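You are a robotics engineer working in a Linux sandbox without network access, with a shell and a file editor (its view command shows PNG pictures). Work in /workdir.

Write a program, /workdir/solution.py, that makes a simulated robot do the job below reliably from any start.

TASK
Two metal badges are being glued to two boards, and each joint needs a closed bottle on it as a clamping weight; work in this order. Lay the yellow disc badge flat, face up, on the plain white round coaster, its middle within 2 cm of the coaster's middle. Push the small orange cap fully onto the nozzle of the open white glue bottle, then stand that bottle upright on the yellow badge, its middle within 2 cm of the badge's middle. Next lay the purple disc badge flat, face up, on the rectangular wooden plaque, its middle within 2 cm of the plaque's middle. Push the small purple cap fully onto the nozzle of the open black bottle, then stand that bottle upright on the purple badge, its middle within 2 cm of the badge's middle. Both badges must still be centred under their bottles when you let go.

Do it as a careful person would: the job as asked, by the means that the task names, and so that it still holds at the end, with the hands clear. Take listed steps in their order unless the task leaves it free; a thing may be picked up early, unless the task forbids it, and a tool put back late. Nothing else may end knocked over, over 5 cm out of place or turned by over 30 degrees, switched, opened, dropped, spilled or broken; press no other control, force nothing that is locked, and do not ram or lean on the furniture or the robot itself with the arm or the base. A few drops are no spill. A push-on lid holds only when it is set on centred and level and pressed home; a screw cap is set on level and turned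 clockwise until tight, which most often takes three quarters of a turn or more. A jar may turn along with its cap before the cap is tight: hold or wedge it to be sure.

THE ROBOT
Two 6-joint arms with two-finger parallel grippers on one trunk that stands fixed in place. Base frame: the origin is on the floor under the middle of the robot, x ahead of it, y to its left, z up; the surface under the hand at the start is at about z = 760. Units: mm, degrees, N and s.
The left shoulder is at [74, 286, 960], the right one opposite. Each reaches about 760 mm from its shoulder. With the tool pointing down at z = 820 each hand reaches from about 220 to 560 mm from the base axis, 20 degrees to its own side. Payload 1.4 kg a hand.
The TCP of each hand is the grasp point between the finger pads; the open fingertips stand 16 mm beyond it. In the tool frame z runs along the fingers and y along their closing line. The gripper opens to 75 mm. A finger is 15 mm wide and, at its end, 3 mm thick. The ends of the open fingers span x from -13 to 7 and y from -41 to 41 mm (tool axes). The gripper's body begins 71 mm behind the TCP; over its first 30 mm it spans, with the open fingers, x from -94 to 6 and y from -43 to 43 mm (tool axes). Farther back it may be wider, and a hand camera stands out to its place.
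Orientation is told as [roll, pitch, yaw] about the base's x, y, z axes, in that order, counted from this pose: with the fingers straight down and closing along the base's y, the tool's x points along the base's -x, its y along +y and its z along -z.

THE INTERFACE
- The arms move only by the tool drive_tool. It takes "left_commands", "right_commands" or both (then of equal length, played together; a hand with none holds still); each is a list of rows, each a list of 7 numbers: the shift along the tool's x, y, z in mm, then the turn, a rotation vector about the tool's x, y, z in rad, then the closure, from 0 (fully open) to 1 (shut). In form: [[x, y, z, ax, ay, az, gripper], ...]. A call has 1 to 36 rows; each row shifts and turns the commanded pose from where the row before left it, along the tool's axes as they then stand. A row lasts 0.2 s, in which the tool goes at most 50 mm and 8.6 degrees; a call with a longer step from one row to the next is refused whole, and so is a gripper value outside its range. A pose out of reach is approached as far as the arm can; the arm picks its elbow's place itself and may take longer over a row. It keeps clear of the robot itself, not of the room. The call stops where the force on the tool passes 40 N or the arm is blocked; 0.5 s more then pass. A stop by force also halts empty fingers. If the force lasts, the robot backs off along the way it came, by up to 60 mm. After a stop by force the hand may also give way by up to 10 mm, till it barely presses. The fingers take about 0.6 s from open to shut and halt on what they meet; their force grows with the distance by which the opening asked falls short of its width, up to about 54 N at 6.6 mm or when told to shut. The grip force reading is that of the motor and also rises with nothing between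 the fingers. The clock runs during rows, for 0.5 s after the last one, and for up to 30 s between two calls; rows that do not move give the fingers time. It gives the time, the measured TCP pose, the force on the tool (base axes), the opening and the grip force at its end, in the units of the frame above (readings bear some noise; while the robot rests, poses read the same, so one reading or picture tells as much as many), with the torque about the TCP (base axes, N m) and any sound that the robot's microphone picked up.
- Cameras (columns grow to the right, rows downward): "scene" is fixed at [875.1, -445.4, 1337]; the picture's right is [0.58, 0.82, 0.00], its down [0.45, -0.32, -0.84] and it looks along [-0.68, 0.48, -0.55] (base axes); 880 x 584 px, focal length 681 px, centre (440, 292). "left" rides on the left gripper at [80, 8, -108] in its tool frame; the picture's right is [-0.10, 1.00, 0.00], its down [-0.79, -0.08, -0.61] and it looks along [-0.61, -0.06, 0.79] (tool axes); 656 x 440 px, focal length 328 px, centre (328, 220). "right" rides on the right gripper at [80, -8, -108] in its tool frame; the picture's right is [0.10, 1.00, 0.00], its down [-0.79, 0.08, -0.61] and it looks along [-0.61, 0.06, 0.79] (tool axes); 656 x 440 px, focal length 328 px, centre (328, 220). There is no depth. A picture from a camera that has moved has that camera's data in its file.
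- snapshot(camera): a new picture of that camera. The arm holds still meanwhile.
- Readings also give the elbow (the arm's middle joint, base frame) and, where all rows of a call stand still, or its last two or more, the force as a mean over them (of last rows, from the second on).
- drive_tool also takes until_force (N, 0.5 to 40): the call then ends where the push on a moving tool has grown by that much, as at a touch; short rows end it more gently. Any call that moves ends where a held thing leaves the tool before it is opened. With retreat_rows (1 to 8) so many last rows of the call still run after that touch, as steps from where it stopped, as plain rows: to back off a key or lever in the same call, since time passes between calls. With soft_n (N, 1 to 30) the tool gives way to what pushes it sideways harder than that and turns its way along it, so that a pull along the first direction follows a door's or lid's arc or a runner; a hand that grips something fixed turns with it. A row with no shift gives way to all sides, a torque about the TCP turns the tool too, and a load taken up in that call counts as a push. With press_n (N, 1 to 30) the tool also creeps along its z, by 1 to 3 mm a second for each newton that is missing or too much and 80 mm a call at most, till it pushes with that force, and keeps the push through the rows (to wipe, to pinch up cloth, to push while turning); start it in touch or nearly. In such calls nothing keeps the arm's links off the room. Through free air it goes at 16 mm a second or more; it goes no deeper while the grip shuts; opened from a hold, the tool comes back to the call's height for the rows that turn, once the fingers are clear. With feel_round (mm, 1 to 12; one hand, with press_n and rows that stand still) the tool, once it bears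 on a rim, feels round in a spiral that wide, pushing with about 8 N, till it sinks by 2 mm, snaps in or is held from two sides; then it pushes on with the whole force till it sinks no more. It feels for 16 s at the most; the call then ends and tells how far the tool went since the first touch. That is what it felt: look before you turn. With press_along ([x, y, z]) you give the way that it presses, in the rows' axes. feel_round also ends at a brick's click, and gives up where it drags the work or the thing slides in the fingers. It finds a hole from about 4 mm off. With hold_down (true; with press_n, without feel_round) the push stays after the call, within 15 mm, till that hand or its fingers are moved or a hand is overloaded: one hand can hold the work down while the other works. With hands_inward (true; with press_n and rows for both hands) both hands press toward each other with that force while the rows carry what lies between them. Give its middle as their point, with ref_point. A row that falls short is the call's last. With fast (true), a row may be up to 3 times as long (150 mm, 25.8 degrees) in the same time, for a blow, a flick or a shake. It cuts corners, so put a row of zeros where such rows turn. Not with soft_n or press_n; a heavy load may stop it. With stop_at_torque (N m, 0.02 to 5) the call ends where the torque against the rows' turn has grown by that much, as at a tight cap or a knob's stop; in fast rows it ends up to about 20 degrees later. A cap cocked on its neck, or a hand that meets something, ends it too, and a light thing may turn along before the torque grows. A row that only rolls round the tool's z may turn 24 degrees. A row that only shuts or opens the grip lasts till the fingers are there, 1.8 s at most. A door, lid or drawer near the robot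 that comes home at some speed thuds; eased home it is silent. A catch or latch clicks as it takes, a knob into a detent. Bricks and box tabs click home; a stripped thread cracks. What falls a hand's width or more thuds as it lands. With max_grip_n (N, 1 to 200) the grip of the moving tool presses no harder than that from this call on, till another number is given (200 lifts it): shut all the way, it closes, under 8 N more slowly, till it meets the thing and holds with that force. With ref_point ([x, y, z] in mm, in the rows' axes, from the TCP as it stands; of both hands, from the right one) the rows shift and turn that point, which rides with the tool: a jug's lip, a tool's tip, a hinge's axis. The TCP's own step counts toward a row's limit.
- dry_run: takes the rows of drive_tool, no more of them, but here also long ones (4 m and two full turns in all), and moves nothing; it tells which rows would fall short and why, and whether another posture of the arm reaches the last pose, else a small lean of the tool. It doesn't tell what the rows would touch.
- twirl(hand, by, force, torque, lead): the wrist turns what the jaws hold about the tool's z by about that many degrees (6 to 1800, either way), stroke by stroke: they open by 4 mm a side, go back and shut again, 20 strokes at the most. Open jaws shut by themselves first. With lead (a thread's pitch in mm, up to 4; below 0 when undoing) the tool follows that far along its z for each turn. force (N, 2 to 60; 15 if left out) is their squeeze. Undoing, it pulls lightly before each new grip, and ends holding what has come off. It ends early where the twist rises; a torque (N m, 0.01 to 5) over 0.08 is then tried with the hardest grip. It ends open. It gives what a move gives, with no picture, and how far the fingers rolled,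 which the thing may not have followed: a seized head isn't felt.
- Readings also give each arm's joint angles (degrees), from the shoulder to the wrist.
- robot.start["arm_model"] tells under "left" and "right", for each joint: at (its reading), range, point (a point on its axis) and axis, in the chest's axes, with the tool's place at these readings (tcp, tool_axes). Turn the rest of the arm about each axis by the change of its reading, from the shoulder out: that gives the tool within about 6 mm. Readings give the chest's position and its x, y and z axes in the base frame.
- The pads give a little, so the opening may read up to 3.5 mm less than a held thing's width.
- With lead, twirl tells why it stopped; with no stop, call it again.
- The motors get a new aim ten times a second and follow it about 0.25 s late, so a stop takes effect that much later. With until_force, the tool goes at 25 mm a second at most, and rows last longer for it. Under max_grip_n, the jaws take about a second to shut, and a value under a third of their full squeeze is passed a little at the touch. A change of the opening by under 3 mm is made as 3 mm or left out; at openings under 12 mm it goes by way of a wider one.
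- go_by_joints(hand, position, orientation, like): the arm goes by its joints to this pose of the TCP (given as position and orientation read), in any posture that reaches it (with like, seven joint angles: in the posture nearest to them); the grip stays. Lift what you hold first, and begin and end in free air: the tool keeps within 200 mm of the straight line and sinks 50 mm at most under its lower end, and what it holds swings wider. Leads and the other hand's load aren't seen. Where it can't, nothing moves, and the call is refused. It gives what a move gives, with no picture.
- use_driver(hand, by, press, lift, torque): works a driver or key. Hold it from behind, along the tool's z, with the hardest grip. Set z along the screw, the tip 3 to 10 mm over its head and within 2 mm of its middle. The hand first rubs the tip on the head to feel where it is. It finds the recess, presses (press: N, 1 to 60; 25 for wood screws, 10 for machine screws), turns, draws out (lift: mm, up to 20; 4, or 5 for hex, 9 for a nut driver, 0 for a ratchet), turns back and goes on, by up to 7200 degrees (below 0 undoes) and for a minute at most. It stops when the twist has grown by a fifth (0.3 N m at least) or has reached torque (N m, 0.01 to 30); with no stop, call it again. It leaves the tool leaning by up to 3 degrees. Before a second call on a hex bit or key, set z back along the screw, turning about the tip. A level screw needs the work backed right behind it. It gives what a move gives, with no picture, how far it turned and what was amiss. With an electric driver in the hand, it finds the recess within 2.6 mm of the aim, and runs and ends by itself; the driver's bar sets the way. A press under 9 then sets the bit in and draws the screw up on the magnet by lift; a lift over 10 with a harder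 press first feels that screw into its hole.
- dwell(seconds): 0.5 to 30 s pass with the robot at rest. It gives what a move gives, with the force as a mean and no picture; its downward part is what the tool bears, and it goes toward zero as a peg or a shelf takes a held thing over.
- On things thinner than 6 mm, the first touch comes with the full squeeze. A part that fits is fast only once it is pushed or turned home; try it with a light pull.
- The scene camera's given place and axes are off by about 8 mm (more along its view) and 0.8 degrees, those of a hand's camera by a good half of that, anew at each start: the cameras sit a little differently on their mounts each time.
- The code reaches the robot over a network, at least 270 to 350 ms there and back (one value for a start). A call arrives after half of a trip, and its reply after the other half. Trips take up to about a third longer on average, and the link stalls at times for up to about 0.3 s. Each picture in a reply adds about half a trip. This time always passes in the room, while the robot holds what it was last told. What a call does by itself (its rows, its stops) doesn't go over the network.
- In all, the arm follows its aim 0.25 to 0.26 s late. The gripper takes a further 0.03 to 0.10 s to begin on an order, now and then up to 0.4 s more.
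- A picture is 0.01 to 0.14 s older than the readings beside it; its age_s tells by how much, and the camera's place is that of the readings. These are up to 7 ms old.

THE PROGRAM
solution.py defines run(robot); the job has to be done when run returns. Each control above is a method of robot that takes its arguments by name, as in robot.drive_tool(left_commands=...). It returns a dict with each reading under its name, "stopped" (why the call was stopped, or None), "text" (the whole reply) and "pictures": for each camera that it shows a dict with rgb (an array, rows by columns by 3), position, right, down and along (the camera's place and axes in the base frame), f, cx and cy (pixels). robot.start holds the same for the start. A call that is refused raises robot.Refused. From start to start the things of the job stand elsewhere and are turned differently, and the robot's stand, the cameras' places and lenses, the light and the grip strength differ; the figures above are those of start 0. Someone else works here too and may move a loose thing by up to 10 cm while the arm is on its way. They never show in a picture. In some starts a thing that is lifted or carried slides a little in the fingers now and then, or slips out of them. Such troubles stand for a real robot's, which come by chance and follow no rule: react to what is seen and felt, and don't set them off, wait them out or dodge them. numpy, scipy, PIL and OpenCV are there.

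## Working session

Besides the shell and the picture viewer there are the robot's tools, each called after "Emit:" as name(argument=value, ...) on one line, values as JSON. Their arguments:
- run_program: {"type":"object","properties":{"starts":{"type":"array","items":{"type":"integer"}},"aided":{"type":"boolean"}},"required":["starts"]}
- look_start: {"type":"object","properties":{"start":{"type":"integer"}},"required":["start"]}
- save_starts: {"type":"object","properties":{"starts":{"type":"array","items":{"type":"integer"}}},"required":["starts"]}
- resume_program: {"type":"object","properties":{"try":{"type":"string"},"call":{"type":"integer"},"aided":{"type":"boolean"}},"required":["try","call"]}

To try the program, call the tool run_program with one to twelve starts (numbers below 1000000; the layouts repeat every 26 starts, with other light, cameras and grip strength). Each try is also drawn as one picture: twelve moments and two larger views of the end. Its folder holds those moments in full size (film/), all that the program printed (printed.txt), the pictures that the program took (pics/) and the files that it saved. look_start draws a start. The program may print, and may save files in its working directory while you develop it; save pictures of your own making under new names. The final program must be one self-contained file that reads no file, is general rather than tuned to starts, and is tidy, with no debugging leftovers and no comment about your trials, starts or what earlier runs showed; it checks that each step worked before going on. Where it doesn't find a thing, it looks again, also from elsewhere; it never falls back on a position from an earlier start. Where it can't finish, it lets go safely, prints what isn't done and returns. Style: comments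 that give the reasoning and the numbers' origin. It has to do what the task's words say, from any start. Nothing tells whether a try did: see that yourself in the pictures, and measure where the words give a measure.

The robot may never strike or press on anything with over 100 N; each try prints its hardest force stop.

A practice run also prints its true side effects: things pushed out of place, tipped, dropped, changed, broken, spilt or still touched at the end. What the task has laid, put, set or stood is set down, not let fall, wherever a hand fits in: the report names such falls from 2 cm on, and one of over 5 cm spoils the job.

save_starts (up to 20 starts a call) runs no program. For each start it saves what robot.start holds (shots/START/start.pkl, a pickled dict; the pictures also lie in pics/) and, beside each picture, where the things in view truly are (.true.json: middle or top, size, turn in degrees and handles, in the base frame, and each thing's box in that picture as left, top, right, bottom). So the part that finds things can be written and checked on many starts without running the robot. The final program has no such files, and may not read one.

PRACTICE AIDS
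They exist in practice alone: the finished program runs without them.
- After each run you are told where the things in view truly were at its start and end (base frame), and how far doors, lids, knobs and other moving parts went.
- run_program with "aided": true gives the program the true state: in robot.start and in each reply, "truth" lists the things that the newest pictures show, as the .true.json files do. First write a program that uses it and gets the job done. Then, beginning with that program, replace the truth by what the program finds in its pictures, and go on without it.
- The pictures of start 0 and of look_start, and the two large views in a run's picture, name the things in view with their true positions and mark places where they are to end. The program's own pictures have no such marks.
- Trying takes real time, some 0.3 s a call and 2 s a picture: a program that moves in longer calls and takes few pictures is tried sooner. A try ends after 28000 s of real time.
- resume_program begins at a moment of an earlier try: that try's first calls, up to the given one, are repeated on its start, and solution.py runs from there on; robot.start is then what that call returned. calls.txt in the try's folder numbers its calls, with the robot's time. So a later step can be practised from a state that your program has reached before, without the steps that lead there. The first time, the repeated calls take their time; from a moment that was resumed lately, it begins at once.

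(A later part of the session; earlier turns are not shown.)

Emit:
run_program(starts=[104,105,106,107,108,109,110,111,112,113,114,115])

```text
start 104: the program ran to its end; ended at 249 s after 147 calls; force stops 0; side effects: none; picture: runs/019_start104/film.png
truly, at the start (base frame, mm): badge blank middle [360.0, 70.0, 763.0], turned -90.0 degrees; blank coaster middle [450.0, 30.0, 762.0], turned -90.0 degrees; glue bottle middle [450.0, 150.0, 832.0], turned -90.0 degrees; badge blank middle [350.0, -220.0, 763.0], turned -90.0 degrees; wooden plaque middle [450.0, -170.0, 767.0], turned -90.0 degrees; resin bottle middle [450.0, -310.0, 832.0], turned -90.0 degrees; resin bottle cap middle [350.0, -30.0, 773.0], turned -90.0 degrees; glue bottle cap middle [350.0, -110.0, 773.0], turned -90.0 degrees; flamingo pencil pouch flap middle [640.0, -278.0, 773.0], turned to -0.0 degrees (shut 0.0, open 40.0)
truly, at the end (base frame, mm): badge blank middle [455.0, 31.0, 767.0], turned -87.0 degrees; blank coaster middle [450.0, 30.0, 762.0], turned -90.0 degrees; glue bottle middle [456.0, 29.0, 842.0], turned -108.0 degrees; badge blank middle [450.0, -170.0, 777.0], turned -87.0 degrees; wooden plaque middle [450.0, -170.0, 767.0], turned -90.0 degrees; resin bottle middle [450.0, -170.0, 852.0], turned -70.0 degrees; resin bottle cap middle [450.0, -170.0, 916.0], turned -103.0 degrees; order card middle [570.0, 260.0, 760.0], turned -86.0 degrees; glue bottle cap middle [456.0, 29.0, 905.0], turned -74.0 degrees; flamingo pencil pouch flap middle [640.0, -278.0, 773.0], turned to -0.0 degrees (shut 0.0, open 40.0)
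truly, parts that move: flamingo pencil pouch flap turns from 0 (shut) to 40 (open) degrees: -0 at the start, -0 to -0 on the way, -0 at the end; flamingo pencil pouch zip slider slides from 0 (shut) to 209 (open) mm: 0 at the start, 0 to 0 on the way, 0 at the end; mailer lid turns from 0 (shut) to 115 (open) degrees: 105 at the start, 105 to 105 on the way, 105 at the end
Bringing the yellow badge to the coaster.
Bringing the orange cap to the white bottle.
Bringing the white bottle to the yellow badge.
Bringing the purple badge to the plaque.
Bringing the purple cap to the black bottle.
Bringing the black bottle to the purple badge.
Done: both badges are centred on their boards, each under its closed bottle.

start 105: the program ran to its end; ended at 257 s after 151 calls; force stops 0; side effects: none; picture: runs/019_start105/film.png
truly, at the start (base frame, mm): badge blank middle [460.0, 170.0, 763.0], turned -90.0 degrees; blank coaster middle [550.0, 130.0, 762.0], turned -90.0 degrees; glue bottle middle [550.0, 250.0, 832.0], turned -90.0 degrees; badge blank middle [450.0, -120.0, 763.0], turned -90.0 degrees; wooden plaque middle [550.0, -70.0, 767.0], turned -90.0 degrees; resin bottle middle [550.0, -210.0, 832.0], turned -90.0 degrees; resin bottle cap middle [450.0, 70.0, 773.0], turned -90.0 degrees; glue bottle cap middle [450.0, -10.0, 773.0], turned -90.0 degrees
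truly, at the end (base frame, mm): badge blank middle [550.0, 130.0, 767.0], turned -79.0 degrees; blank coaster middle [550.0, 130.0, 762.0], turned -90.0 degrees; glue bottle middle [552.0, 128.0, 842.0], turned -103.0 degrees; wooden plaque middle [550.0, -70.0, 767.0], turned -90.0 degrees; resin bottle middle [551.0, -70.0, 852.0], turned -75.0 degrees; glue bottle cap middle [552.0, 128.0, 905.0], turned -70.0 degrees; mailer box middle [550.0, 630.0, 790.0], turned -90.0 degrees; resin bottle cap middle [551.0, -70.0, 916.0], turned -108.0 degrees; mailer lid middle [658.0, 630.0, 913.0], turned to 105.0 degrees (shut 0.0, open 115.0)
truly, parts that move: flamingo pencil pouch flap turns from 0 (shut) to 40 (open) degrees: -0 at the start, -0 to -0 on the way, -0 at the end; flamingo pencil pouch zip slider slides from 0 (shut) to 209 (open) mm: 0 at the start, 0 to 0 on the way, 0 at the end; mailer lid turns from 0 (shut) to 115 (open) degrees: 105 at the start, 105 to 105 on the way, 105 at the end
Bringing the yellow badge to the coaster.
Bringing the orange cap to the white bottle.
Bringing the white bottle to the yellow badge.
Bringing the purple badge to the plaque.
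Setback: the purple badge has been moved.
Bringing the purple badge to the plaque.
Bringing the purple cap to the black bottle.
Bringing the black bottle to the purple badge.
Done: both badges are centred on their boards, each under its closed bottle.

start 106: the program ran to its end; ended at 267 s after 157 calls; force stops 0; side effects: none; picture: runs/019_start106/film.png
truly, at the start (base frame, mm): badge blank middle [410.0, 170.0, 763.0], turned -90.0 degrees; blank coaster middle [500.0, 130.0, 762.0], turned -90.0 degrees; glue bottle middle [500.0, 250.0, 832.0], turned -90.0 degrees; badge blank middle [400.0, -120.0, 763.0], turned -90.0 degrees; wooden plaque middle [500.0, -70.0, 767.0], turned -90.0 degrees; resin bottle middle [500.0, -210.0, 832.0], turned -90.0 degrees; resin bottle cap middle [400.0, 70.0, 773.0], turned -90.0 degrees; glue bottle cap middle [400.0, -10.0, 773.0], turned -90.0 degrees
truly, at the end (base frame, mm): badge blank middle [500.0, 130.0, 767.0], turned -90.0 degrees; blank coaster middle [500.0, 130.0, 762.0], turned -90.0 degrees; glue bottle middle [502.0, 129.0, 842.0], turned -104.0 degrees; badge blank middle [500.0, -69.0, 777.0], turned -90.0 degrees; wooden plaque middle [500.0, -70.0, 767.0], turned -90.0 degrees; resin bottle middle [501.0, -68.0, 852.0], turned -73.0 degrees; glue bottle cap middle [502.0, 129.0, 905.0], turned -69.0 degrees; mailer box middle [500.0, 630.0, 790.0], turned -90.0 degrees; mailer lid middle [608.0, 630.0, 913.0], turned to 105.0 degrees (shut 0.0, open 115.0); resin bottle cap middle [501.0, -68.0, 916.0], turned -97.0 degrees; order card middle [620.0, 360.0, 760.0], turned -86.0 degrees
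truly, parts that move: flamingo pencil pouch zip slider slides from 0 (shut) to 209 (open) mm: 0 at the start, 0 to 0 on the way, 0 at the end; flamingo pencil pouch flap turns from 0 (shut) to 40 (open) degrees: -0 at the start, -0 to -0 on the way, -0 at the end; mailer lid turns from 0 (shut) to 115 (open) degrees: 105 at the start, 105 to 105 on the way, 105 at the end
Bringing the yellow badge to the coaster.
Bringing the orange cap to the white bottle.
Bringing the white bottle to the yellow badge.
Bringing the purple badge to the plaque.
Bringing the purple cap to the black bottle.
Bringing the black bottle to the purple badge.
Done: both badges are centred on their boards, each under its closed bottle.

start 107: the program ran to its end; ended at 251 s after 148 calls; force stops 0; side effects: none; picture: runs/019_start107/film.png
truly, at the start (base frame, mm): badge blank middle [360.0, 220.0, 763.0], turned -90.0 degrees; blank coaster middle [450.0, 180.0, 762.0], turned -90.0 degrees; glue bottle middle [450.0, 300.0, 832.0], turned -90.0 degrees; badge blank middle [350.0, -70.0, 763.0], turned -90.0 degrees; wooden plaque middle [450.0, -20.0, 767.0], turned -90.0 degrees; resin bottle middle [450.0, -160.0, 832.0], turned -90.0 degrees; resin bottle cap middle [350.0, 120.0, 773.0], turned -90.0 degrees; glue bottle cap middle [350.0, 40.0, 773.0], turned -90.0 degrees; flamingo pencil pouch flap middle [640.0, -128.0, 773.0], turned to -0.0 degrees (shut 0.0, open 40.0)
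truly, at the end (base frame, mm): badge blank middle [451.0, 179.0, 767.0], turned -81.0 degrees; blank coaster middle [450.0, 180.0, 762.0], turned -90.0 degrees; glue bottle middle [453.0, 178.0, 842.0], turned -107.0 degrees; wooden plaque middle [450.0, -20.0, 767.0], turned -90.0 degrees; resin bottle middle [450.0, -20.0, 852.0], turned -74.0 degrees; glue bottle cap middle [453.0, 178.0, 905.0], turned -66.0 degrees; order card middle [570.0, 410.0, 760.0], turned -86.0 degrees; resin bottle cap middle [450.0, -20.0, 916.0], turned -98.0 degrees
truly, parts that move: flamingo pencil pouch flap turns from 0 (shut) to 40 (open) degrees: -0 at the start, -0 to -0 on the way, -0 at the end; flamingo pencil pouch zip slider slides from 0 (shut) to 209 (open) mm: 0 at the start, 0 to 0 on the way, 0 at the end; mailer lid turns from 0 (shut) to 115 (open) degrees: 105 at the start, 105 to 105 on the way, 105 at the end
Bringing the yellow badge to the coaster.
Bringing the orange cap to the white bottle.
Bringing the white bottle to the yellow badge.
Bringing the purple badge to the plaque.
Bringing the purple cap to the black bottle.
Bringing the black bottle to the purple badge.
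Done: both badges are centred on their boards, each under its closed bottle.

start 108: the program ran to its end; ended at 240 s after 144 calls; force stops 0; side effects: none; picture: runs/019_start108/film.png
truly, at the start (base frame, mm): badge blank middle [360.0, 170.0, 763.0], turned -90.0 degrees; blank coaster middle [450.0, 130.0, 762.0], turned -90.0 degrees; glue bottle middle [450.0, 250.0, 832.0], turned -90.0 degrees; badge blank middle [350.0, -120.0, 763.0], turned -90.0 degrees; wooden plaque middle [450.0, -70.0, 767.0], turned -90.0 degrees; resin bottle middle [450.0, -210.0, 832.0], turned -90.0 degrees; resin bottle cap middle [350.0, 70.0, 773.0], turned -90.0 degrees; glue bottle cap middle [350.0, -10.0, 773.0], turned -90.0 degrees; order card middle [570.0, 360.0, 760.0], turned -86.0 degrees
truly, at the end (base frame, mm): badge blank middle [453.0, 129.0, 767.0], turned -90.0 degrees; blank coaster middle [450.0, 130.0, 762.0], turned -90.0 degrees; glue bottle middle [453.0, 130.0, 842.0], turned -106.0 degrees; badge blank middle [449.0, -71.0, 777.0], turned -92.0 degrees; wooden plaque middle [450.0, -70.0, 767.0], turned -90.0 degrees; resin bottle middle [449.0, -72.0, 852.0], turned -72.0 degrees; glue bottle cap middle [453.0, 130.0, 905.0], turned -67.0 degrees; mailer lid middle [558.0, 630.0, 913.0], turned to 105.0 degrees (shut 0.0, open 115.0); mailer box middle [450.0, 630.0, 790.0], turned -90.0 degrees; resin bottle cap middle [449.0, -72.0, 916.0], turned -99.0 degrees; order card middle [570.0, 360.0, 760.0], turned -86.0 degrees; eraser middle [620.0, 500.0, 766.0], turned -70.0 degrees
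truly, parts that move: flamingo pencil pouch zip slider slides from 0 (shut) to 209 (open) mm: 0 at the start, 0 to 0 on the way, 0 at the end; flamingo pencil pouch flap turns from 0 (shut) to 40 (open) degrees: -0 at the start, -0 to -0 on the way, -0 at the end; mailer lid turns from 0 (shut) to 115 (open) degrees: 105 at the start, 105 to 105 on the way, 105 at the end
Bringing the yellow badge to the coaster.
Bringing the orange cap to the white bottle.
Bringing the white bottle to the yellow badge.
Bringing the purple badge to the plaque.
Bringing the purple cap to the black bottle.
Bringing the black bottle to the purple badge.
Done: both badges are centred on their boards, each under its closed bottle.

start 109: the program ran to its end; ended at 267 s after 154 calls; force stops 0; side effects: none; picture: runs/019_start109/film.png
truly, at the start (base frame, mm): badge blank middle [360.0, 120.0, 763.0], turned -90.0 degrees; blank coaster middle [450.0, 80.0, 762.0], turned -90.0 degrees; glue bottle middle [450.0, 200.0, 832.0], turned -90.0 degrees; badge blank middle [350.0, -170.0, 763.0], turned -90.0 degrees; wooden plaque middle [450.0, -120.0, 767.0], turned -90.0 degrees; resin bottle middle [450.0, -260.0, 832.0], turned -90.0 degrees; glue bottle cap middle [350.0, -60.0, 773.0], turned -90.0 degrees; resin bottle cap middle [350.0, 20.0, 773.0], turned -90.0 degrees; flamingo pencil pouch flap middle [640.0, -228.0, 773.0], turned to -0.0 degrees (shut 0.0, open 40.0); toy brick box middle [659.0, -52.0, 775.0], turned -170.0 degrees; square highlighter middle [681.0, -100.0, 767.0], turned 87.0 degrees
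truly, at the end (base frame, mm): blank coaster middle [450.0, 80.0, 762.0], turned -90.0 degrees; glue bottle middle [448.0, 81.0, 842.0], turned -105.0 degrees; badge blank middle [448.0, -119.0, 777.0], turned -89.0 degrees; wooden plaque middle [450.0, -120.0, 767.0], turned -90.0 degrees; resin bottle middle [448.0, -119.0, 852.0], turned -71.0 degrees; resin bottle cap middle [448.0, -119.0, 916.0], turned -112.0 degrees; mailer box middle [450.0, 580.0, 790.0], turned -90.0 degrees; mailer lid middle [558.0, 580.0, 913.0], turned to 105.0 degrees (shut 0.0, open 115.0); glue bottle cap middle [448.0, 81.0, 905.0], turned -69.0 degrees; order card middle [570.0, 310.0, 760.0], turned -86.0 degrees; eraser middle [620.0, 450.0, 766.0], turned -70.0 degrees
truly, parts that move: flamingo pencil pouch flap turns from 0 (shut) to 40 (open) degrees: -0 at the start, -0 to -0 on the way, -0 at the end; flamingo pencil pouch zip slider slides from 0 (shut) to 209 (open) mm: 0 at the start, 0 to 0 on the way, 0 at the end; mailer lid turns from 0 (shut) to 115 (open) degrees: 105 at the start, 105 to 105 on the way, 105 at the end
Bringing the yellow badge to the coaster.
Bringing the orange cap to the white bottle.
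Bringing the white bottle to the yellow badge.
Bringing the purple badge to the plaque.
Bringing the purple cap to the black bottle.
Bringing the black bottle to the purple badge.
Done: both badges are centred on their boards, each under its closed bottle.

start 110: the program ran to its end; ended at 293 s after 169 calls; force stops 0; side effects: none; picture: runs/019_start110/film.png
truly, at the start (base frame, mm): badge blank middle [410.0, 220.0, 763.0], turned -90.0 degrees; blank coaster middle [500.0, 180.0, 762.0], turned -90.0 degrees; glue bottle middle [500.0, 300.0, 832.0], turned -90.0 degrees; badge blank middle [400.0, -70.0, 763.0], turned -90.0 degrees; wooden plaque middle [500.0, -20.0, 767.0], turned -90.0 degrees; resin bottle middle [500.0, -160.0, 832.0], turned -90.0 degrees; resin bottle cap middle [400.0, 120.0, 773.0], turned -90.0 degrees; glue bottle cap middle [400.0, 40.0, 773.0], turned -90.0 degrees; order card middle [620.0, 410.0, 760.0], turned -86.0 degrees
truly, at the end (base frame, mm): badge blank middle [504.0, 181.0, 767.0], turned -87.0 degrees; blank coaster middle [500.0, 180.0, 762.0], turned -90.0 degrees; glue bottle middle [505.0, 180.0, 842.0], turned -106.0 degrees; badge blank middle [501.0, -20.0, 777.0], turned -92.0 degrees; wooden plaque middle [500.0, -20.0, 767.0], turned -90.0 degrees; resin bottle middle [502.0, -19.0, 852.0], turned -75.0 degrees; glue bottle cap middle [505.0, 180.0, 905.0], turned -67.0 degrees; order card middle [620.0, 410.0, 760.0], turned -86.0 degrees; mailer box middle [500.0, 680.0, 790.0], turned -90.0 degrees; mailer lid middle [608.0, 680.0, 913.0], turned to 105.0 degrees (shut 0.0, open 115.0)
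truly, parts that move: flamingo pencil pouch zip slider slides from 0 (shut) to 209 (open) mm: 0 at the start, 0 to 0 on the way, 0 at the end; mailer lid turns from 0 (shut) to 115 (open) degrees: 105 at the start, 105 to 105 on the way, 105 at the end; flamingo pencil pouch flap turns from 0 (shut) to 40 (open) degrees: -0 at the start, -0 to -0 on the way, -0 at the end
Bringing the yellow badge to the coaster.
Setback: the yellow badge has been moved.
Bringing the yellow badge to the coaster.
Setback: the yellow badge is not where it was.
Bringing the yellow badge to the coaster.
Bringing the orange cap to the white bottle.
Bringing the white bottle to the yellow badge.
Bringing the purple badge to the plaque.
Bringing the purple cap to the black bottle.
Bringing the black bottle to the purple badge.
Done: both badges are centred on their boards, each under its closed bottle.

start 111: the program ran to its end; ended at 233 s after 145 calls; force stops 0; side effects: none; picture: runs/019_start111/film.png
truly, at the start (base frame, mm): badge blank middle [360.0, 120.0, 763.0], turned -90.0 degrees; blank coaster middle [450.0, 80.0, 762.0], turned -90.0 degrees; glue bottle middle [450.0, 200.0, 832.0], turned -90.0 degrees; badge blank middle [350.0, -170.0, 763.0], turned -90.0 degrees; wooden plaque middle [450.0, -120.0, 767.0], turned -90.0 degrees; resin bottle middle [450.0, -260.0, 832.0], turned -90.0 degrees; glue bottle cap middle [350.0, -60.0, 773.0], turned -90.0 degrees; resin bottle cap middle [350.0, 20.0, 773.0], turned -90.0 degrees; flamingo pencil pouch flap middle [640.0, -228.0, 773.0], turned to -0.0 degrees (shut 0.0, open 40.0); toy brick box middle [659.0, -52.0, 775.0], turned -170.0 degrees
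truly, at the end (base frame, mm): badge blank middle [452.0, 80.0, 767.0], turned -88.0 degrees; blank coaster middle [450.0, 80.0, 762.0], turned -90.0 degrees; glue bottle middle [454.0, 79.0, 842.0], turned -105.0 degrees; badge blank middle [449.0, -121.0, 777.0], turned -90.0 degrees; wooden plaque middle [450.0, -120.0, 767.0], turned -90.0 degrees; resin bottle middle [452.0, -121.0, 852.0], turned -71.0 degrees; mailer lid middle [558.0, 580.0, 913.0], turned to 105.0 degrees (shut 0.0, open 115.0); mailer box middle [450.0, 580.0, 790.0], turned -90.0 degrees; resin bottle cap middle [452.0, -121.0, 916.0], turned -102.0 degrees; glue bottle cap middle [454.0, 79.0, 905.0], turned -68.0 degrees; order card middle [570.0, 310.0, 760.0], turned -86.0 degrees; eraser middle [620.0, 450.0, 766.0], turned -70.0 degrees
truly, parts that move: flamingo pencil pouch flap turns from 0 (shut) to 40 (open) degrees: -0 at the start, -0 to -0 on the way, -0 at the end; flamingo pencil pouch zip slider slides from 0 (shut) to 209 (open) mm: 0 at the start, 0 to 0 on the way, 0 at the end; mailer lid turns from 0 (shut) to 115 (open) degrees: 105 at the start, 105 to 105 on the way, 105 at the end
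Bringing the yellow badge to the coaster.
Bringing the orange cap to the white bottle.
Bringing the white bottle to the yellow badge.
Bringing the purple badge to the plaque.
Bringing the purple cap to the black bottle.
Bringing the black bottle to the purple badge.
Done: both badges are centred on their boards, each under its closed bottle.

start 112: the program ran to its end; ended at 238 s after 145 calls; force stops 0; side effects: none; picture: runs/019_start112/film.png
truly, at the start (base frame, mm): badge blank middle [360.0, 170.0, 763.0], turned -90.0 degrees; blank coaster middle [450.0, 130.0, 762.0], turned -90.0 degrees; glue bottle middle [450.0, 250.0, 832.0], turned -90.0 degrees; badge blank middle [350.0, -120.0, 763.0], turned -90.0 degrees; wooden plaque middle [450.0, -70.0, 767.0], turned -90.0 degrees; resin bottle middle [450.0, -210.0, 832.0], turned -90.0 degrees; resin bottle cap middle [350.0, 70.0, 773.0], turned -90.0 degrees; glue bottle cap middle [350.0, -10.0, 773.0], turned -90.0 degrees; order card middle [570.0, 360.0, 760.0], turned -86.0 degrees
truly, at the end (base frame, mm): badge blank middle [451.0, 130.0, 767.0], turned -90.0 degrees; blank coaster middle [450.0, 130.0, 762.0], turned -90.0 degrees; glue bottle middle [452.0, 131.0, 842.0], turned -107.0 degrees; badge blank middle [451.0, -70.0, 777.0], turned -92.0 degrees; wooden plaque middle [450.0, -70.0, 767.0], turned -90.0 degrees; resin bottle middle [451.0, -68.0, 852.0], turned -72.0 degrees; glue bottle cap middle [452.0, 131.0, 905.0], turned -66.0 degrees; order card middle [570.0, 360.0, 760.0], turned -86.0 degrees; resin bottle cap middle [451.0, -68.0, 916.0], turned -99.0 degrees
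truly, parts that move: flamingo pencil pouch zip slider slides from 0 (shut) to 209 (open) mm: 0 at the start, 0 to 0 on the way, 0 at the end; flamingo pencil pouch flap turns from 0 (shut) to 40 (open) degrees: -0 at the start, -0 to -0 on the way, -0 at the end; mailer lid turns from 0 (shut) to 115 (open) degrees: 105 at the start, 105 to 105 on the way, 105 at the end
Bringing the yellow badge to the coaster.
Bringing the orange cap to the white bottle.
Bringing the white bottle to the yellow badge.
Bringing the purple badge to the plaque.
Bringing the purple cap to the black bottle.
Bringing the black bottle to the purple badge.
Done: both badges are centred on their boards, each under its closed bottle.

start 113: the program ran to its end; ended at 229 s after 145 calls; force stops 0; side effects: none; picture: runs/019_start113/film.png
truly, at the start (base frame, mm): badge blank middle [360.0, 170.0, 763.0], turned -90.0 degrees; blank coaster middle [450.0, 130.0, 762.0], turned -90.0 degrees; glue bottle middle [450.0, 250.0, 832.0], turned -90.0 degrees; badge blank middle [350.0, -120.0, 763.0], turned -90.0 degrees; wooden plaque middle [450.0, -70.0, 767.0], turned -90.0 degrees; resin bottle middle [450.0, -210.0, 832.0], turned -90.0 degrees; resin bottle cap middle [350.0, 70.0, 773.0], turned -90.0 degrees; glue bottle cap middle [350.0, -10.0, 773.0], turned -90.0 degrees; order card middle [570.0, 360.0, 760.0], turned -86.0 degrees
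truly, at the end (base frame, mm): badge blank middle [451.0, 130.0, 767.0], turned -90.0 degrees; blank coaster middle [450.0, 130.0, 762.0], turned -90.0 degrees; glue bottle middle [453.0, 129.0, 842.0], turned -106.0 degrees; badge blank middle [449.0, -70.0, 777.0], turned -91.0 degrees; wooden plaque middle [450.0, -70.0, 767.0], turned -90.0 degrees; resin bottle middle [447.0, -69.0, 852.0], turned -72.0 degrees; glue bottle cap middle [453.0, 129.0, 905.0], turned -67.0 degrees; resin bottle cap middle [447.0, -69.0, 916.0], turned -98.0 degrees; order card middle [570.0, 360.0, 760.0], turned -86.0 degrees
truly, parts that move: flamingo pencil pouch zip slider slides from 0 (shut) to 209 (open) mm: 0 at the start, 0 to 0 on the way, 0 at the end; flamingo pencil pouch flap turns from 0 (shut) to 40 (open) degrees: -0 at the start, -0 to -0 on the way, -0 at the end; mailer lid turns from 0 (shut) to 115 (open) degrees: 105 at the start, 105 to 105 on the way, 105 at the end
Bringing the yellow badge to the coaster.
Bringing the orange cap to the white bottle.
Bringing the white bottle to the yellow badge.
Bringing the purple badge to the plaque.
Bringing the purple cap to the black bottle.
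Bringing the black bottle to the purple badge.
Done: both badges are centred on their boards, each under its closed bottle.

start 114: the program ran to its end; ended at 238 s after 141 calls; force stops 0; side effects: none; picture: runs/019_start114/film.png
truly, at the start (base frame, mm): badge blank middle [310.0, 170.0, 763.0], turned -90.0 degrees; blank coaster middle [400.0, 130.0, 762.0], turned -90.0 degrees; glue bottle middle [400.0, 250.0, 832.0], turned -90.0 degrees; badge blank middle [300.0, -120.0, 763.0], turned -90.0 degrees; wooden plaque middle [400.0, -70.0, 767.0], turned -90.0 degrees; resin bottle middle [400.0, -210.0, 832.0], turned -90.0 degrees; glue bottle cap middle [300.0, -10.0, 773.0], turned -90.0 degrees; resin bottle cap middle [300.0, 70.0, 773.0], turned -90.0 degrees; order card middle [520.0, 360.0, 760.0], turned -86.0 degrees; flamingo pencil pouch flap middle [590.0, -178.0, 773.0], turned to -0.0 degrees (shut 0.0, open 40.0); toy brick box middle [609.0, -2.0, 775.0], turned -170.0 degrees; square highlighter middle [631.0, -50.0, 767.0], turned 87.0 degrees
truly, at the end (base frame, mm): badge blank middle [401.0, 129.0, 767.0], turned -89.0 degrees; blank coaster middle [400.0, 130.0, 762.0], turned -90.0 degrees; glue bottle middle [405.0, 128.0, 842.0], turned -107.0 degrees; badge blank middle [399.0, -71.0, 777.0], turned -81.0 degrees; wooden plaque middle [400.0, -70.0, 767.0], turned -90.0 degrees; resin bottle middle [401.0, -68.0, 852.0], turned -71.0 degrees; glue bottle cap middle [405.0, 128.0, 905.0], turned -63.0 degrees; order card middle [520.0, 360.0, 760.0], turned -86.0 degrees; resin bottle cap middle [401.0, -68.0, 916.0], turned -88.0 degrees
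truly, parts that move: flamingo pencil pouch flap turns from 0 (shut) to 40 (open) degrees: -0 at the start, -0 to -0 on the way, -0 at the end; flamingo pencil pouch zip slider slides from 0 (shut) to 209 (open) mm: 0 at the start, 0 to 0 on the way, 0 at the end; mailer lid turns from 0 (shut) to 115 (open) degrees: 105 at the start, 105 to 105 on the way, 105 at the end
Bringing the yellow badge to the coaster.
Bringing the orange cap to the white bottle.
Bringing the white bottle to the yellow badge.
Bringing the purple badge to the plaque.
Bringing the purple cap to the black bottle.
Bringing the black bottle to the purple badge.
Done: both badges are centred on their boards, each under its closed bottle.

start 115: the program ran to its end; ended at 320 s after 187 calls; force stops 0; side effects: none; picture: runs/019_start115/film.png
truly, at the start (base frame, mm): badge blank middle [360.0, 270.0, 763.0], turned -90.0 degrees; blank coaster middle [450.0, 230.0, 762.0], turned -90.0 degrees; glue bottle middle [450.0, 350.0, 832.0], turned -90.0 degrees; badge blank middle [350.0, -20.0, 763.0], turned -90.0 degrees; wooden plaque middle [450.0, 30.0, 767.0], turned -90.0 degrees; resin bottle middle [450.0, -110.0, 832.0], turned -90.0 degrees; resin bottle cap middle [350.0, 170.0, 773.0], turned -90.0 degrees; glue bottle cap middle [350.0, 90.0, 773.0], turned -90.0 degrees; order card middle [570.0, 460.0, 760.0], turned -86.0 degrees; flamingo pencil pouch flap middle [640.0, -78.0, 773.0], turned to -0.0 degrees (shut 0.0, open 40.0)
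truly, at the end (base frame, mm): blank coaster middle [450.0, 230.0, 762.0], turned -90.0 degrees; glue bottle middle [456.0, 229.0, 842.0], turned -109.0 degrees; badge blank middle [452.0, 29.0, 777.0], turned -82.0 degrees; wooden plaque middle [450.0, 30.0, 767.0], turned -90.0 degrees; resin bottle middle [451.0, 29.0, 852.0], turned -78.0 degrees; glue bottle cap middle [456.0, 229.0, 905.0], turned -63.0 degrees; order card middle [570.0, 460.0, 760.0], turned -86.0 degrees; resin bottle cap middle [451.0, 30.0, 916.0], turned -111.0 degrees; mailer lid middle [558.0, 730.0, 913.0], turned to 105.0 degrees (shut 0.0, open 115.0); mailer box middle [450.0, 730.0, 790.0], turned -90.0 degrees; eraser middle [620.0, 600.0, 766.0], turned -70.0 degrees
truly, parts that move: flamingo pencil pouch flap turns from 0 (shut) to 40 (open) degrees: -0 at the start, -0 to -0 on the way, -0 at the end; flamingo pencil pouch zip slider slides from 0 (shut) to 209 (open) mm: 0 at the start, 0 to 0 on the way, 0 at the end; mailer lid turns from 0 (shut) to 115 (open) degrees: 105 at the start, 105 to 105 on the way, 105 at the end
Bringing the yellow badge to the coaster.
Setback: the yellow badge has been moved.
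Bringing the yellow badge to the coaster.
Setback: the yellow badge has slipped out of the fingers.
Bringing the yellow badge to the coaster.
Setback: the yellow badge is not where it was.
Bringing the yellow badge to the coaster.
Setback: the yellow badge is not where it was.
Bringing the yellow badge to the coaster.
Bringing the orange cap to the white bottle.
Bringing the white bottle to the yellow badge.
Bringing the purple badge to the plaque.
Bringing the purple cap to the black bottle.
Bringing the black bottle to the purple badge.
Done: both badges are centred on their boards, each under its closed bottle.
```

View /workdir/runs/019_start115/film.png

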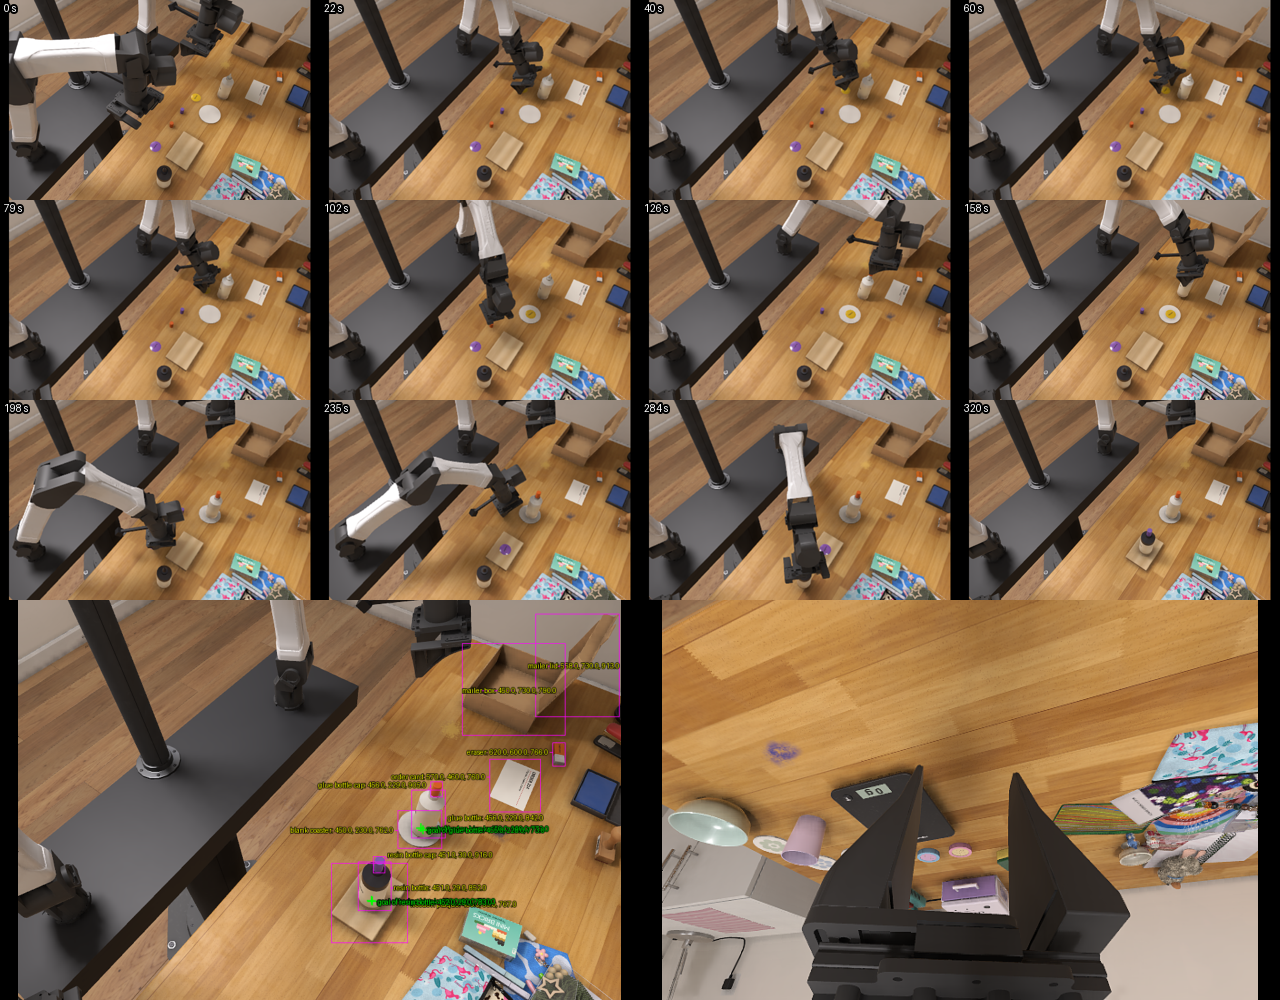

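```bash
cd /workdir; cat replay.py; ls runs/019_start115 runs/019_start115/pics | head -60; head -70 runs/019_start115/calls.txt | cut -c1-200
```

```text
"""Replay a logged try through the solution that ran (or src with --src); prints what it did and saw."""
from dev import *
from PIL import Image
import traceback
np.set_printoptions(precision=1,suppress=True,linewidth=200)
NAMES={'blank coaster':'coaster','glue bottle':'white bottle','resin bottle':'black bottle','wooden plaque':'plaque','glue bottle cap':'orange cap','resin bottle cap':'purple cap'}
class End(BaseException): pass
class Fake:
    class Refused(Exception): pass
    def __init__(s,d,verbose=True):
        s.d=d; s.log=pickle.load(open(d+'/log.pkl','rb')); s.i=0; s.truth={}; s.verbose=verbose
        s.files=sorted(glob.glob(d+'/pics/*.png')); s.start=s.fill(0); s.job=None
    def fill(s,i):
        o=dict(s.log[i][2]); o['pictures']={c:dict(p) for c,p in o.get('pictures',{}).items()}
        for c,p in o['pictures'].items():
            k=sum(c in e[2].get('pictures',{}) for e in s.log[:i])
            f=[x for x in s.files if x.endswith('_'+c+'.png')][k]
            p['rgb']=np.array(Image.open(f).convert('RGB'))
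        for t in o.get('truth') or []:
            k=NAMES.get(t['name'])
            if t['name']=='badge blank':
                old={n:np.hypot(*(np.array(s.truth[n]['centre'])-t['centre'])[:2]) for n in ('yellow badge','purple badge') if n in s.truth}
                if i==0:
                    ys=sorted(x['centre'][1] for x in o['truth'] if x['name']=='badge blank'); k='yellow badge' if t['centre'][1]==ys[-1] else 'purple badge'
                else: k=min(old,key=old.get)
            if k: s.truth[k]=dict(t,at=i)
        return o
    def __getattr__(s,name):
        def f(**kw):
            s.i+=1
            if s.i>=len(s.log): raise End('log ended')
            n,k,o=s.log[s.i]
            if n!=name or set(k)!=set(kw) or k.get('camera')!=kw.get('camera'): raise End(f'diverged at {s.i}: {n} {list(k)} vs {name} {list(kw)}')
            if 'refused' in o: raise s.Refused(o['refused'])
            return s.fill(s.i)
        return f
def replay(d,src=False,show=(),quiet=False,hook=None):
    ns={}; code=source() if src else open(d+'/solution.py').read().split('# ---- development wrapper')[0]
    exec(compile(code,'sol','exec'),ns); F=Fake(d)
    full=open(d+'/solution.py').read()
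    if 'def _setup' in full:
        exec(full[full.index('_PLAN='):full.rindex('def run(robot)')].replace('_log_run=run',''),ns); ns['_setup'](F)
    pass; rec=spy(ns['World']); ims=[]
    Arm,Rig=ns['Arm'],ns['Rig']; P=(lambda *a:None) if quiet else print
    def caller():
        return '/'.join(f.name for f in traceback.extract_stack() if f.filename=='sol' and f.name not in('run','work','send','drive','bring','look','step'))
    om=Arm.move; goal={}
    def move(self,*g,**k): goal[self]=g[-1]; return om(self,*g,**k)
    Arm.move=move
    osend=Arm.send
    def send(self,rows,**k):
        before=self.tool
        try: return osend(self,rows,**k)
        finally:
            o=F.log[min(F.i,len(F.log)-1)][2]; g=goal.pop(self,None); t=self.tool
            extra=[l for l in o['text'].split('\n') if not l.startswith(('t:','left_','right_','chest','left j','right j','truth'))]
            P(f"{F.i:3d} {self.hand[0]} t{o.get('t',0):.0f} n{len(rows)} {caller()} tcp",t.p,*(('miss',t.p-g.p,np.degrees(ns['turn_of'](t.axes@g.axes.T))) if g else ('went',t.p-before.p)),'F',self.force,'w',self.opening,*[e[:200] for e in extra])
    Arm.send=send
    olook=Rig.look
    def look(self,camera,*a,**k):
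        rec.clear(); seen=olook(self,camera,*a,**k); moved=rec.pop('moved',None); w=self.world; v=self.views[camera]
        E={t.name:w.place(t)-F.truth[t.name]['centre'][:2] for t in w.standing() if t.name in F.truth}
        arm=self.arms.get(camera); txt=''
        if arm and arm.held:
            h=arm.held; pose=arm.tool*h.in_hand
            if h.name in F.truth and F.truth[h.name]['at']==F.i:
                txt+=f" HELD err {pose.carry([0,0,{'cap':13.3,'badge':3,'bottle':72}[h.kind]])-F.truth[h.name]['centre']} tilt true {F.truth[h.name].get('tilt')} est {np.degrees(np.arccos(pose.axes[2,2])):.1f}"
            f=getattr(arm,'last_fit',None)
            if isinstance(f,tuple): f=f[0]
            if f: txt+=f" fit {(f.change*[1,1,1,57,57,57])[[0,4,2]]} sup {f.support:.2f} seen {f.seen:.2f} slid {getattr(f,'slid',0)} total {getattr(h,'slide',0):.1f}"
            else: txt+=' NOFIT'
        P(f"{F.i:3d} LOOK {camera} {caller()} err",w.error(camera)*[1,1,1,57,57,57],*(['MOVED',moved] if moved else []),' '.join(f"{''.join(x[0] for x in t.name.split())+t.name[-1]}{E.get(t.name,w.place(t))}{'' if t not in rec else '' if rec[t].support>.85 else '(%.2f)'%rec[t].support}" for t in self.things.values() if t in seen),txt,*(['UNKNOWN',u] if (u:=[t.name for t in self.things.values() if not t.known]) else []))
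        if hook: hook(ns,self,F,camera,seen,rec)
        if F.i in show:
            im=overlay(self,v,F.fill(F.i)['pictures'][camera]['rgb'],rec,1.5 if len(show)>2 else 2); cv2.putText(im,str(F.i),(5,25),0,0.9,(0,255,255),2); ims.append(im)
        return seen
    Rig.look=look
    try: ns['run'](F)
    except End as e: print(e)
    except Exception: traceback.print_exc()
    if ims:
        from show import grid; grid(ims,2 if len(ims)>1 else 1,'pics/v.png')
if __name__=='__main__':
    a=sys.argv[1].split(':'); d=glob.glob('runs/%03d_start%s'%(int(a[0]),a[1] if len(a)>1 else '*'))[0]
    replay(d,'--src' in sys.argv,[int(a) for a in sys.argv[2:] if a.isdigit()],'-q' in sys.argv)
runs/019_start115:
calls.txt
film
film.png
log.pkl
pics
printed.txt
solution.py

runs/019_start115/pics:
000_left.json
000_left.png
000_right.json
000_right.png
000_scene.json
000_scene.png
005_left.json
005_left.png
009_left.json
009_left.png
010_scene.json
010_scene.png
013_left.json
013_left.png
016_left.json
016_left.png
025_left.json
025_left.png
026_scene.json
026_scene.png
029_left.json
029_left.png
032_left.json
032_left.png
033_left.json
033_left.png
037_left.json
037_left.png
038_scene.json
038_scene.png
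042_left.json
042_left.png
044_left.json
044_left.png
045_left.json
045_left.png
049_left.json
049_left.png
050_scene.json
050_scene.png
053_left.json
053_left.png
056_left.json
056_left.png
064_left.json
064_left.png
065_scene.json
065_scene.png
067_left.json
067_left.png
1 5.9 s drive_tool
2 6.9 s drive_tool
3 9.2 s drive_tool
4 9.7 s snapshot
5 11.6 s drive_tool
6 13.3 s drive_tool
7 13.7 s snapshot
8 14.6 s snapshot
9 16.5 s drive_tool
10 19.1 s drive_tool
11 19.4 s snapshot
12 21.9 s drive_tool
13 22.2 s snapshot
14 24.0 s drive_tool
15 25.1 s drive_tool
16 28.2 s drive_tool
17 30.8 s drive_tool
18 32.2 s drive_tool
19 33.9 s drive_tool
20 34.3 s snapshot
21 35.3 s snapshot
22 38.0 s drive_tool
23 39.9 s drive_tool
24 40.4 s snapshot
25 42.5 s drive_tool
26 42.9 s snapshot
27 44.1 s snapshot
28 46.0 s drive_tool
29 47.8 s drive_tool
30 48.2 s snapshot
31 49.0 s snapshot
32 51.3 s drive_tool
33 54.1 s drive_tool
34 54.4 s snapshot
35 56.8 s drive_tool
36 57.1 s snapshot
37 58.0 s snapshot
38 59.7 s drive_tool
39 61.4 s drive_tool
40 61.9 s snapshot
41 63.1 s snapshot
42 65.6 s drive_tool
43 67.7 s drive_tool
44 68.1 s snapshot
45 70.7 s drive_tool
46 71.1 s snapshot
47 73.7 s drive_tool
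48 74.9 s drive_tool
49 76.0 s drive_tool
50 79.3 s drive_tool
51 81.0 s drive_tool
52 81.4 s snapshot
53 82.8 s snapshot
54 87.3 s drive_tool
55 87.7 s snapshot
56 90.2 s drive_tool
57 90.7 s snapshot
58 92.7 s drive_tool
59 94.0 s drive_tool
60 95.6 s drive_tool
61 97.5 s drive_tool
62 97.8 s snapshot
63 102.0 s drive_tool
64 102.4 s snapshot
65 104.6 s drive_tool
66 105.0 s snapshot
67 106.5 s drive_tool
68 108.8 s drive_tool
69 110.7 s drive_tool
70 111.0 s snapshot
```

```bash
cd /workdir; python3 replay.py 19:115 4 7 11 13 20 24 26 30 34 36 37 40 2>&1 | sed -n 1,62p | cut -c1-260
```

```text
  0 LOOK scene  err [-0.7  0.1 -3.4  0.  -0.3  0. ] wbe[452.1 354.3] ocp[350.7  94.4] pcp[350.9 174.5] ybe[361.3 274.6] pbe[349.8 -15.6] cr[451.2 233.9] pe[450.   33.6]  UNKNOWN ['black bottle']
  0 LOOK left  err [ 0.2  3.9  0.2  0.9  3.7 -0.2] wbe[450.5 349. ] bbe[ 448.6 -110.3] ocp[349.5  89.2] pcp[349.6 169.2] ybe[359.9 269.2] pbe[349.2 -20.7] cr[449.9 228.9] pe[449.2  28.8] 
  0 LOOK right  err [ 2.2 -6.2 -0.4 -3.2  1.4  0.3] bbe[ 447.2 -108. ] ocp[348.4  92.5] pcp[348.7 172.6] ybe[359.2 272.4] pbe[347.8 -17.6] cr[448.9 231.9] pe[447.8  31.9] 
Bringing the yellow badge to the coaster.
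  1 r t6 n11 take/park/go_to_outlook/travel/move tcp [ 284.7 -406.  1017.5] miss [-1.8 -0.2 -2.5] [-0.1  0.4  0.1] F [-1.1  1.5 -3.6] w 74.9
  2 l t7 n1 take/open tcp [ 287.8  278.4 1016.1] went [-0.   0.3  0.1] F [-0.2 -0.1  0.3] w 70.0
  3 l t9 n7 take/travel/move tcp [347.  279.1 822.1] miss [-2.4  1.3  0.5] [-0.1  0.2  0.3] F [ 2.1 -0.5  1.7] w 70.0
  4 LOOK left take/see err [-2.6  4.1 -4.1  1.   4.  -0.1] ocp[347.9  91.5] pcp[347.8 171.4] ybe[360.2 331.2] pbe[347.4 -17.7] cr[448.1 231.1] 
Setback: the yellow badge has been moved.
  5 l t12 n1 recover/open tcp [346.1 275.4 823.9] went [0.4 0.1 0.2] F [-1.1 -1.4  0.9] w 74.9
  6 l t13 n4 recover/move tcp [344.8 275.1 862.9] miss [-1.2 -0.3 -0.9] [ 0.1  0.1 -0. ] F [ 2.4  0.  -2.4] w 74.9
  7 LOOK left recover err [-2.1  4.1 -5.   1.   4.1 -0.4] wbe[449.  350.2] ocp[347.5  91.5] pcp[347.9 171.2] ybe[361.3 330.7] pbe[346.6 -17.8](0.78) cr[448.3 230.3] 
  8 LOOK scene recover err [-5.2 -1.  -2.1 -0.1 -0.3 -0.1] wbe[449.7 350.3] bbe[ 446.4 -109.5] ocp[347.8  91.2] pcp[348.3 171.1] ybe[361.7 330.7] pbe[346.8 -18.6] cr[448.6 230.2] pe[447.   30.4] 
Bringing the yellow badge to the coaster.
  9 l t16 n1 take/open tcp [345.3 275.4 861.7] went [0.1 0.4 0.9] F [ 0.2 -0.7 -2. ] w 70.0
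 10 l t19 n7 take/travel/move tcp [345.6 329.5 820.4] miss [-0.6  0.3 -1.2] [ 0.1  0.2 -0.1] F [-3.3  0.2  0.7] w 70.0
 11 LOOK left take/see err [ -3.8  -1.7 -10.2  -0.2   4.3  -0.3] wbe[446.5 349.3](0.75) ybe[358.7 329.7] cr[446.  229.5] 
 12 l t22 n4 take/move tcp [350.6 330.  779.2] miss [-2.6  0.8 -1.5] [-0.1  0.2  0.1] F [-0.9 -1.6  1.5] w 70.0
 13 LOOK left take/see err [-5.5 -1.8 -9.4 -0.2  4.5 -0.2] ybe[356.7 330.5] 
 14 l t24 n2 take/lower/move tcp [350.  329.1 777. ] miss [-1.1 -0.8  2.3] [-0.   0.3 -0. ] F [-4.8 -1.6  7.7] w 70.0
 15 l t25 n1 take/relax tcp [350.  329.4 777.8] went [0.  0.3 0.8] F [ 1.7 -0.3 -0.3] w 70.0
 16 l t28 n3 take/shut tcp [349.9 329.8 777.8] went [-0.1  0.4  0. ] F [ 0.5 -0.6  0.1] w 36.8
 17 l t31 n4 take/move tcp [350.9 329.5 790.8] miss [ 1.  -0.3 -9.1] [-0.2  0.  -0.1] F [-2.1  0.8  1.3] w 0.0 stopped in row 3 (left hand): the held thing left the tool; the commanded pose is now the measured one
Setback: the yellow badge has slipped out of the fingers.
 18 l t32 n1 recover/open tcp [350.9 329.9 790.8] went [-0.   0.4 -0. ] F [-1.2 -0.3  0.3] w 74.5
 19 l t34 n4 recover/move tcp [350.1 330.4 831. ] miss [-0.8  0.5  0.2] [-0.  -0.3 -0. ] F [-2.2 -1.2 -1.7] w 74.5
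 20 LOOK left recover err [ -6.8  -1.3 -10.4  -0.2   4.3  -0.1] wbe[443.5 349.7](0.76) ybe[369.  330.8] cr[443.4 229.8] 
 21 LOOK scene recover err [-7.5 -1.  -2.  -0.1 -0.3  0.3] wbe[443.7 349.8] bbe[ 443.1 -110.1] ocp[343.3  90. ] pcp[343.4 170. ] ybe[368.8 330.6] pbe[343.  -19.8] cr[443.4 229.8] pe[442.9  29.8] 
Bringing the yellow badge to the coaster.
 22 l t38 n1 take/open tcp [348.8 329.9 828.7] went [0.3 0.4 0.5] F [ 0.5 -0.9 -1.9] w 70.7
 23 l t40 n5 take/travel/move tcp [351.6 322.5 820.6] miss [-1.6  0.8 -0.6] [-0.1  0.1  0. ] F [0.  0.9 2.2] w 70.7
 24 LOOK left take/see err [ -7.4   3.3 -10.8   0.5   4.2   0.2] wbe[442.8 349.9] ybe[368.2 331. ] cr[442.8 230.1] 
 25 l t42 n4 take/move tcp [361.8 327.  780.5] miss [ 0.6 -0.1  0.3] [0.1 0.2 0. ] F [-1.4 -0.9  2.7] w 70.7
 26 LOOK left take/see err [ -8.    2.9 -12.1   0.5   4.2   0.2]  
 27 LOOK left take/see err [ -8.    2.9 -12.1   0.5   4.2   0.2]  
Setback: the yellow badge is not where it was.
 28 l t46 n1 recover/open tcp [361.8 327.  780.6] went [-0.5  0.2  0.2] F [-1.6 -0.3  1.8] w 74.5
 29 l t48 n4 recover/move tcp [362.2 327.2 821.1] miss [0.3 0.2 0.6] [ 0.  -0.   0.1] F [-0.3 -0.4 -2.4] w 74.5
 30 LOOK left recover err [ -7.6   2.1 -11.3   0.5   4.3  -0.1] wbe[441.9 350.2] ybe[368.  331.6] cr[442.8 230.6] 
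 31 LOOK scene recover err [-6.5  0.2 -1.9 -0.1 -0.4  0.5] wbe[442.  350.5] bbe[ 443.5 -109.4] ocp[342.9  90.3] pcp[342.5 170.3] pbe[343.  -19.6] cr[442.4 230.5] pe[442.7  30.5] 
Bringing the yellow badge to the coaster.
 32 l t51 n1 take/open tcp [362.1 327.1 820.8] went [-0.2  0.4  0.2] F [ 0.2 -0.4 -2.2] w 70.7
 33 l t54 n9 take/travel/move tcp [351.3 338.3 822.3] miss [0.5 1.  1.1] [-0.1  0.2  0.3] F [-3.9 -3.5  0.6] w 70.7
 34 LOOK left take/see err [ -8.5  -4.3 -11.4  -0.9   4.3   0.5] wbe[440.3 350.8](0.70) pcp[340.7 170.9] ybe[365.5 331.2] cr[440.6 230.9] 
 35 l t57 n4 take/move tcp [355.2 332.8 779.4] miss [-2.8 -0.9 -0.8] [-0.2  0.7  0.2] F [-1.9  1.8  2.4] w 70.7
 36 LOOK left take/see err [ -8.6  -3.8 -11.1  -1.    4.2   0.7] pcp[339.9 171.1] 
 37 LOOK left take/see err [ -8.6  -3.9 -11.3  -1.    4.2   0.8] pcp[340.  171.1] 
Setback: the yellow badge is not where it was.
 38 l t60 n1 recover/open tcp [357.2 331.4 780.3] went [ 1.  -0.4  0.3] F [-0.3  1.5  0.6] w 74.5
 39 l t61 n4 recover/move tcp [358.2 331.7 821.3] miss [1.  0.3 1. ] [ 0.1 -0.1 -0.1] F [-0.8  0.7 -2.3] w 74.5
 40 LOOK left recover err [ -9.2  -2.1 -12.5  -0.9   4.3   0.7] wbe[438.9 350.8](0.60) pcp[339.8 171.4] ybe[364.3 331.2] cr[439.4 231.2] 
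 41 LOOK scene recover err [-8.   1.2 -1.8 -0.1 -0.4  0.6] wbe[439.1 351. ] bbe[ 441.3 -108.8] ocp[340.3  90.7] pcp[339.8 171. ] ybe[364.1 331.3] pbe[340.6 -19.1] cr[439.5 231. ] pe[440.3  31.1] 
Bringing the yellow badge to the coaster.
 42 l t66 n1 take/open tcp [357.6 332.8 819.8] went [0.6 0.4 0.8] F [ 0.8  0.3 -1.7] w 70.7
 43 l t68 n6 take/travel/move tcp [346.  329.4 821.5] miss [-0.3 -0.1  0.3] [ 0.3  0.1 -0.1] F [ 2.9  3.1 -3.9] w 70.7
 44 LOOK left take/see err [-10.6   0.9 -12.8  -0.3   4.3   0.5] wbe[439.  350.9](0.79) ybe[364.2 331.4] cr[439.4 230.8] 
 45 l t71 n5 take/move tcp [358.8 330.8 780.7] miss [2.5 0.2 0.5] [-0.4  0.2  0.1] F [-3.6 -1.   3.4] w 70.7
 46 LOOK left take/see err [-11.3   0.2 -11.5  -0.3   4.7   0.5] ybe[362.7 332. ](0.84) 
 47 l t74 n5 take/settle/move tcp [354.9 330.5 778.6] miss [ 0.  -0.7 -1.6] [-0.1  0.3 -0. ] F [-0.8  1.5  1.8] w 70.7
 48 l t75 n1 take/lower/move tcp [354.9 332.2 776.7] miss [0.1 1.  2.5] [-0.1  0.3  0.2] F [-4.9 -0.9  9.1] w 70.7
 49 l t76 n1 take/relax tcp [355.  332.2 777.2] went [0.1 0.  0.5] F [-2.3 -1.2  3.2] w 70.7
 50 l t79 n3 take/shut tcp [355.3 331.9 777. ] went [ 0.3 -0.3 -0.1] F [-1.4 -0.2  2.1] w 36.8
```

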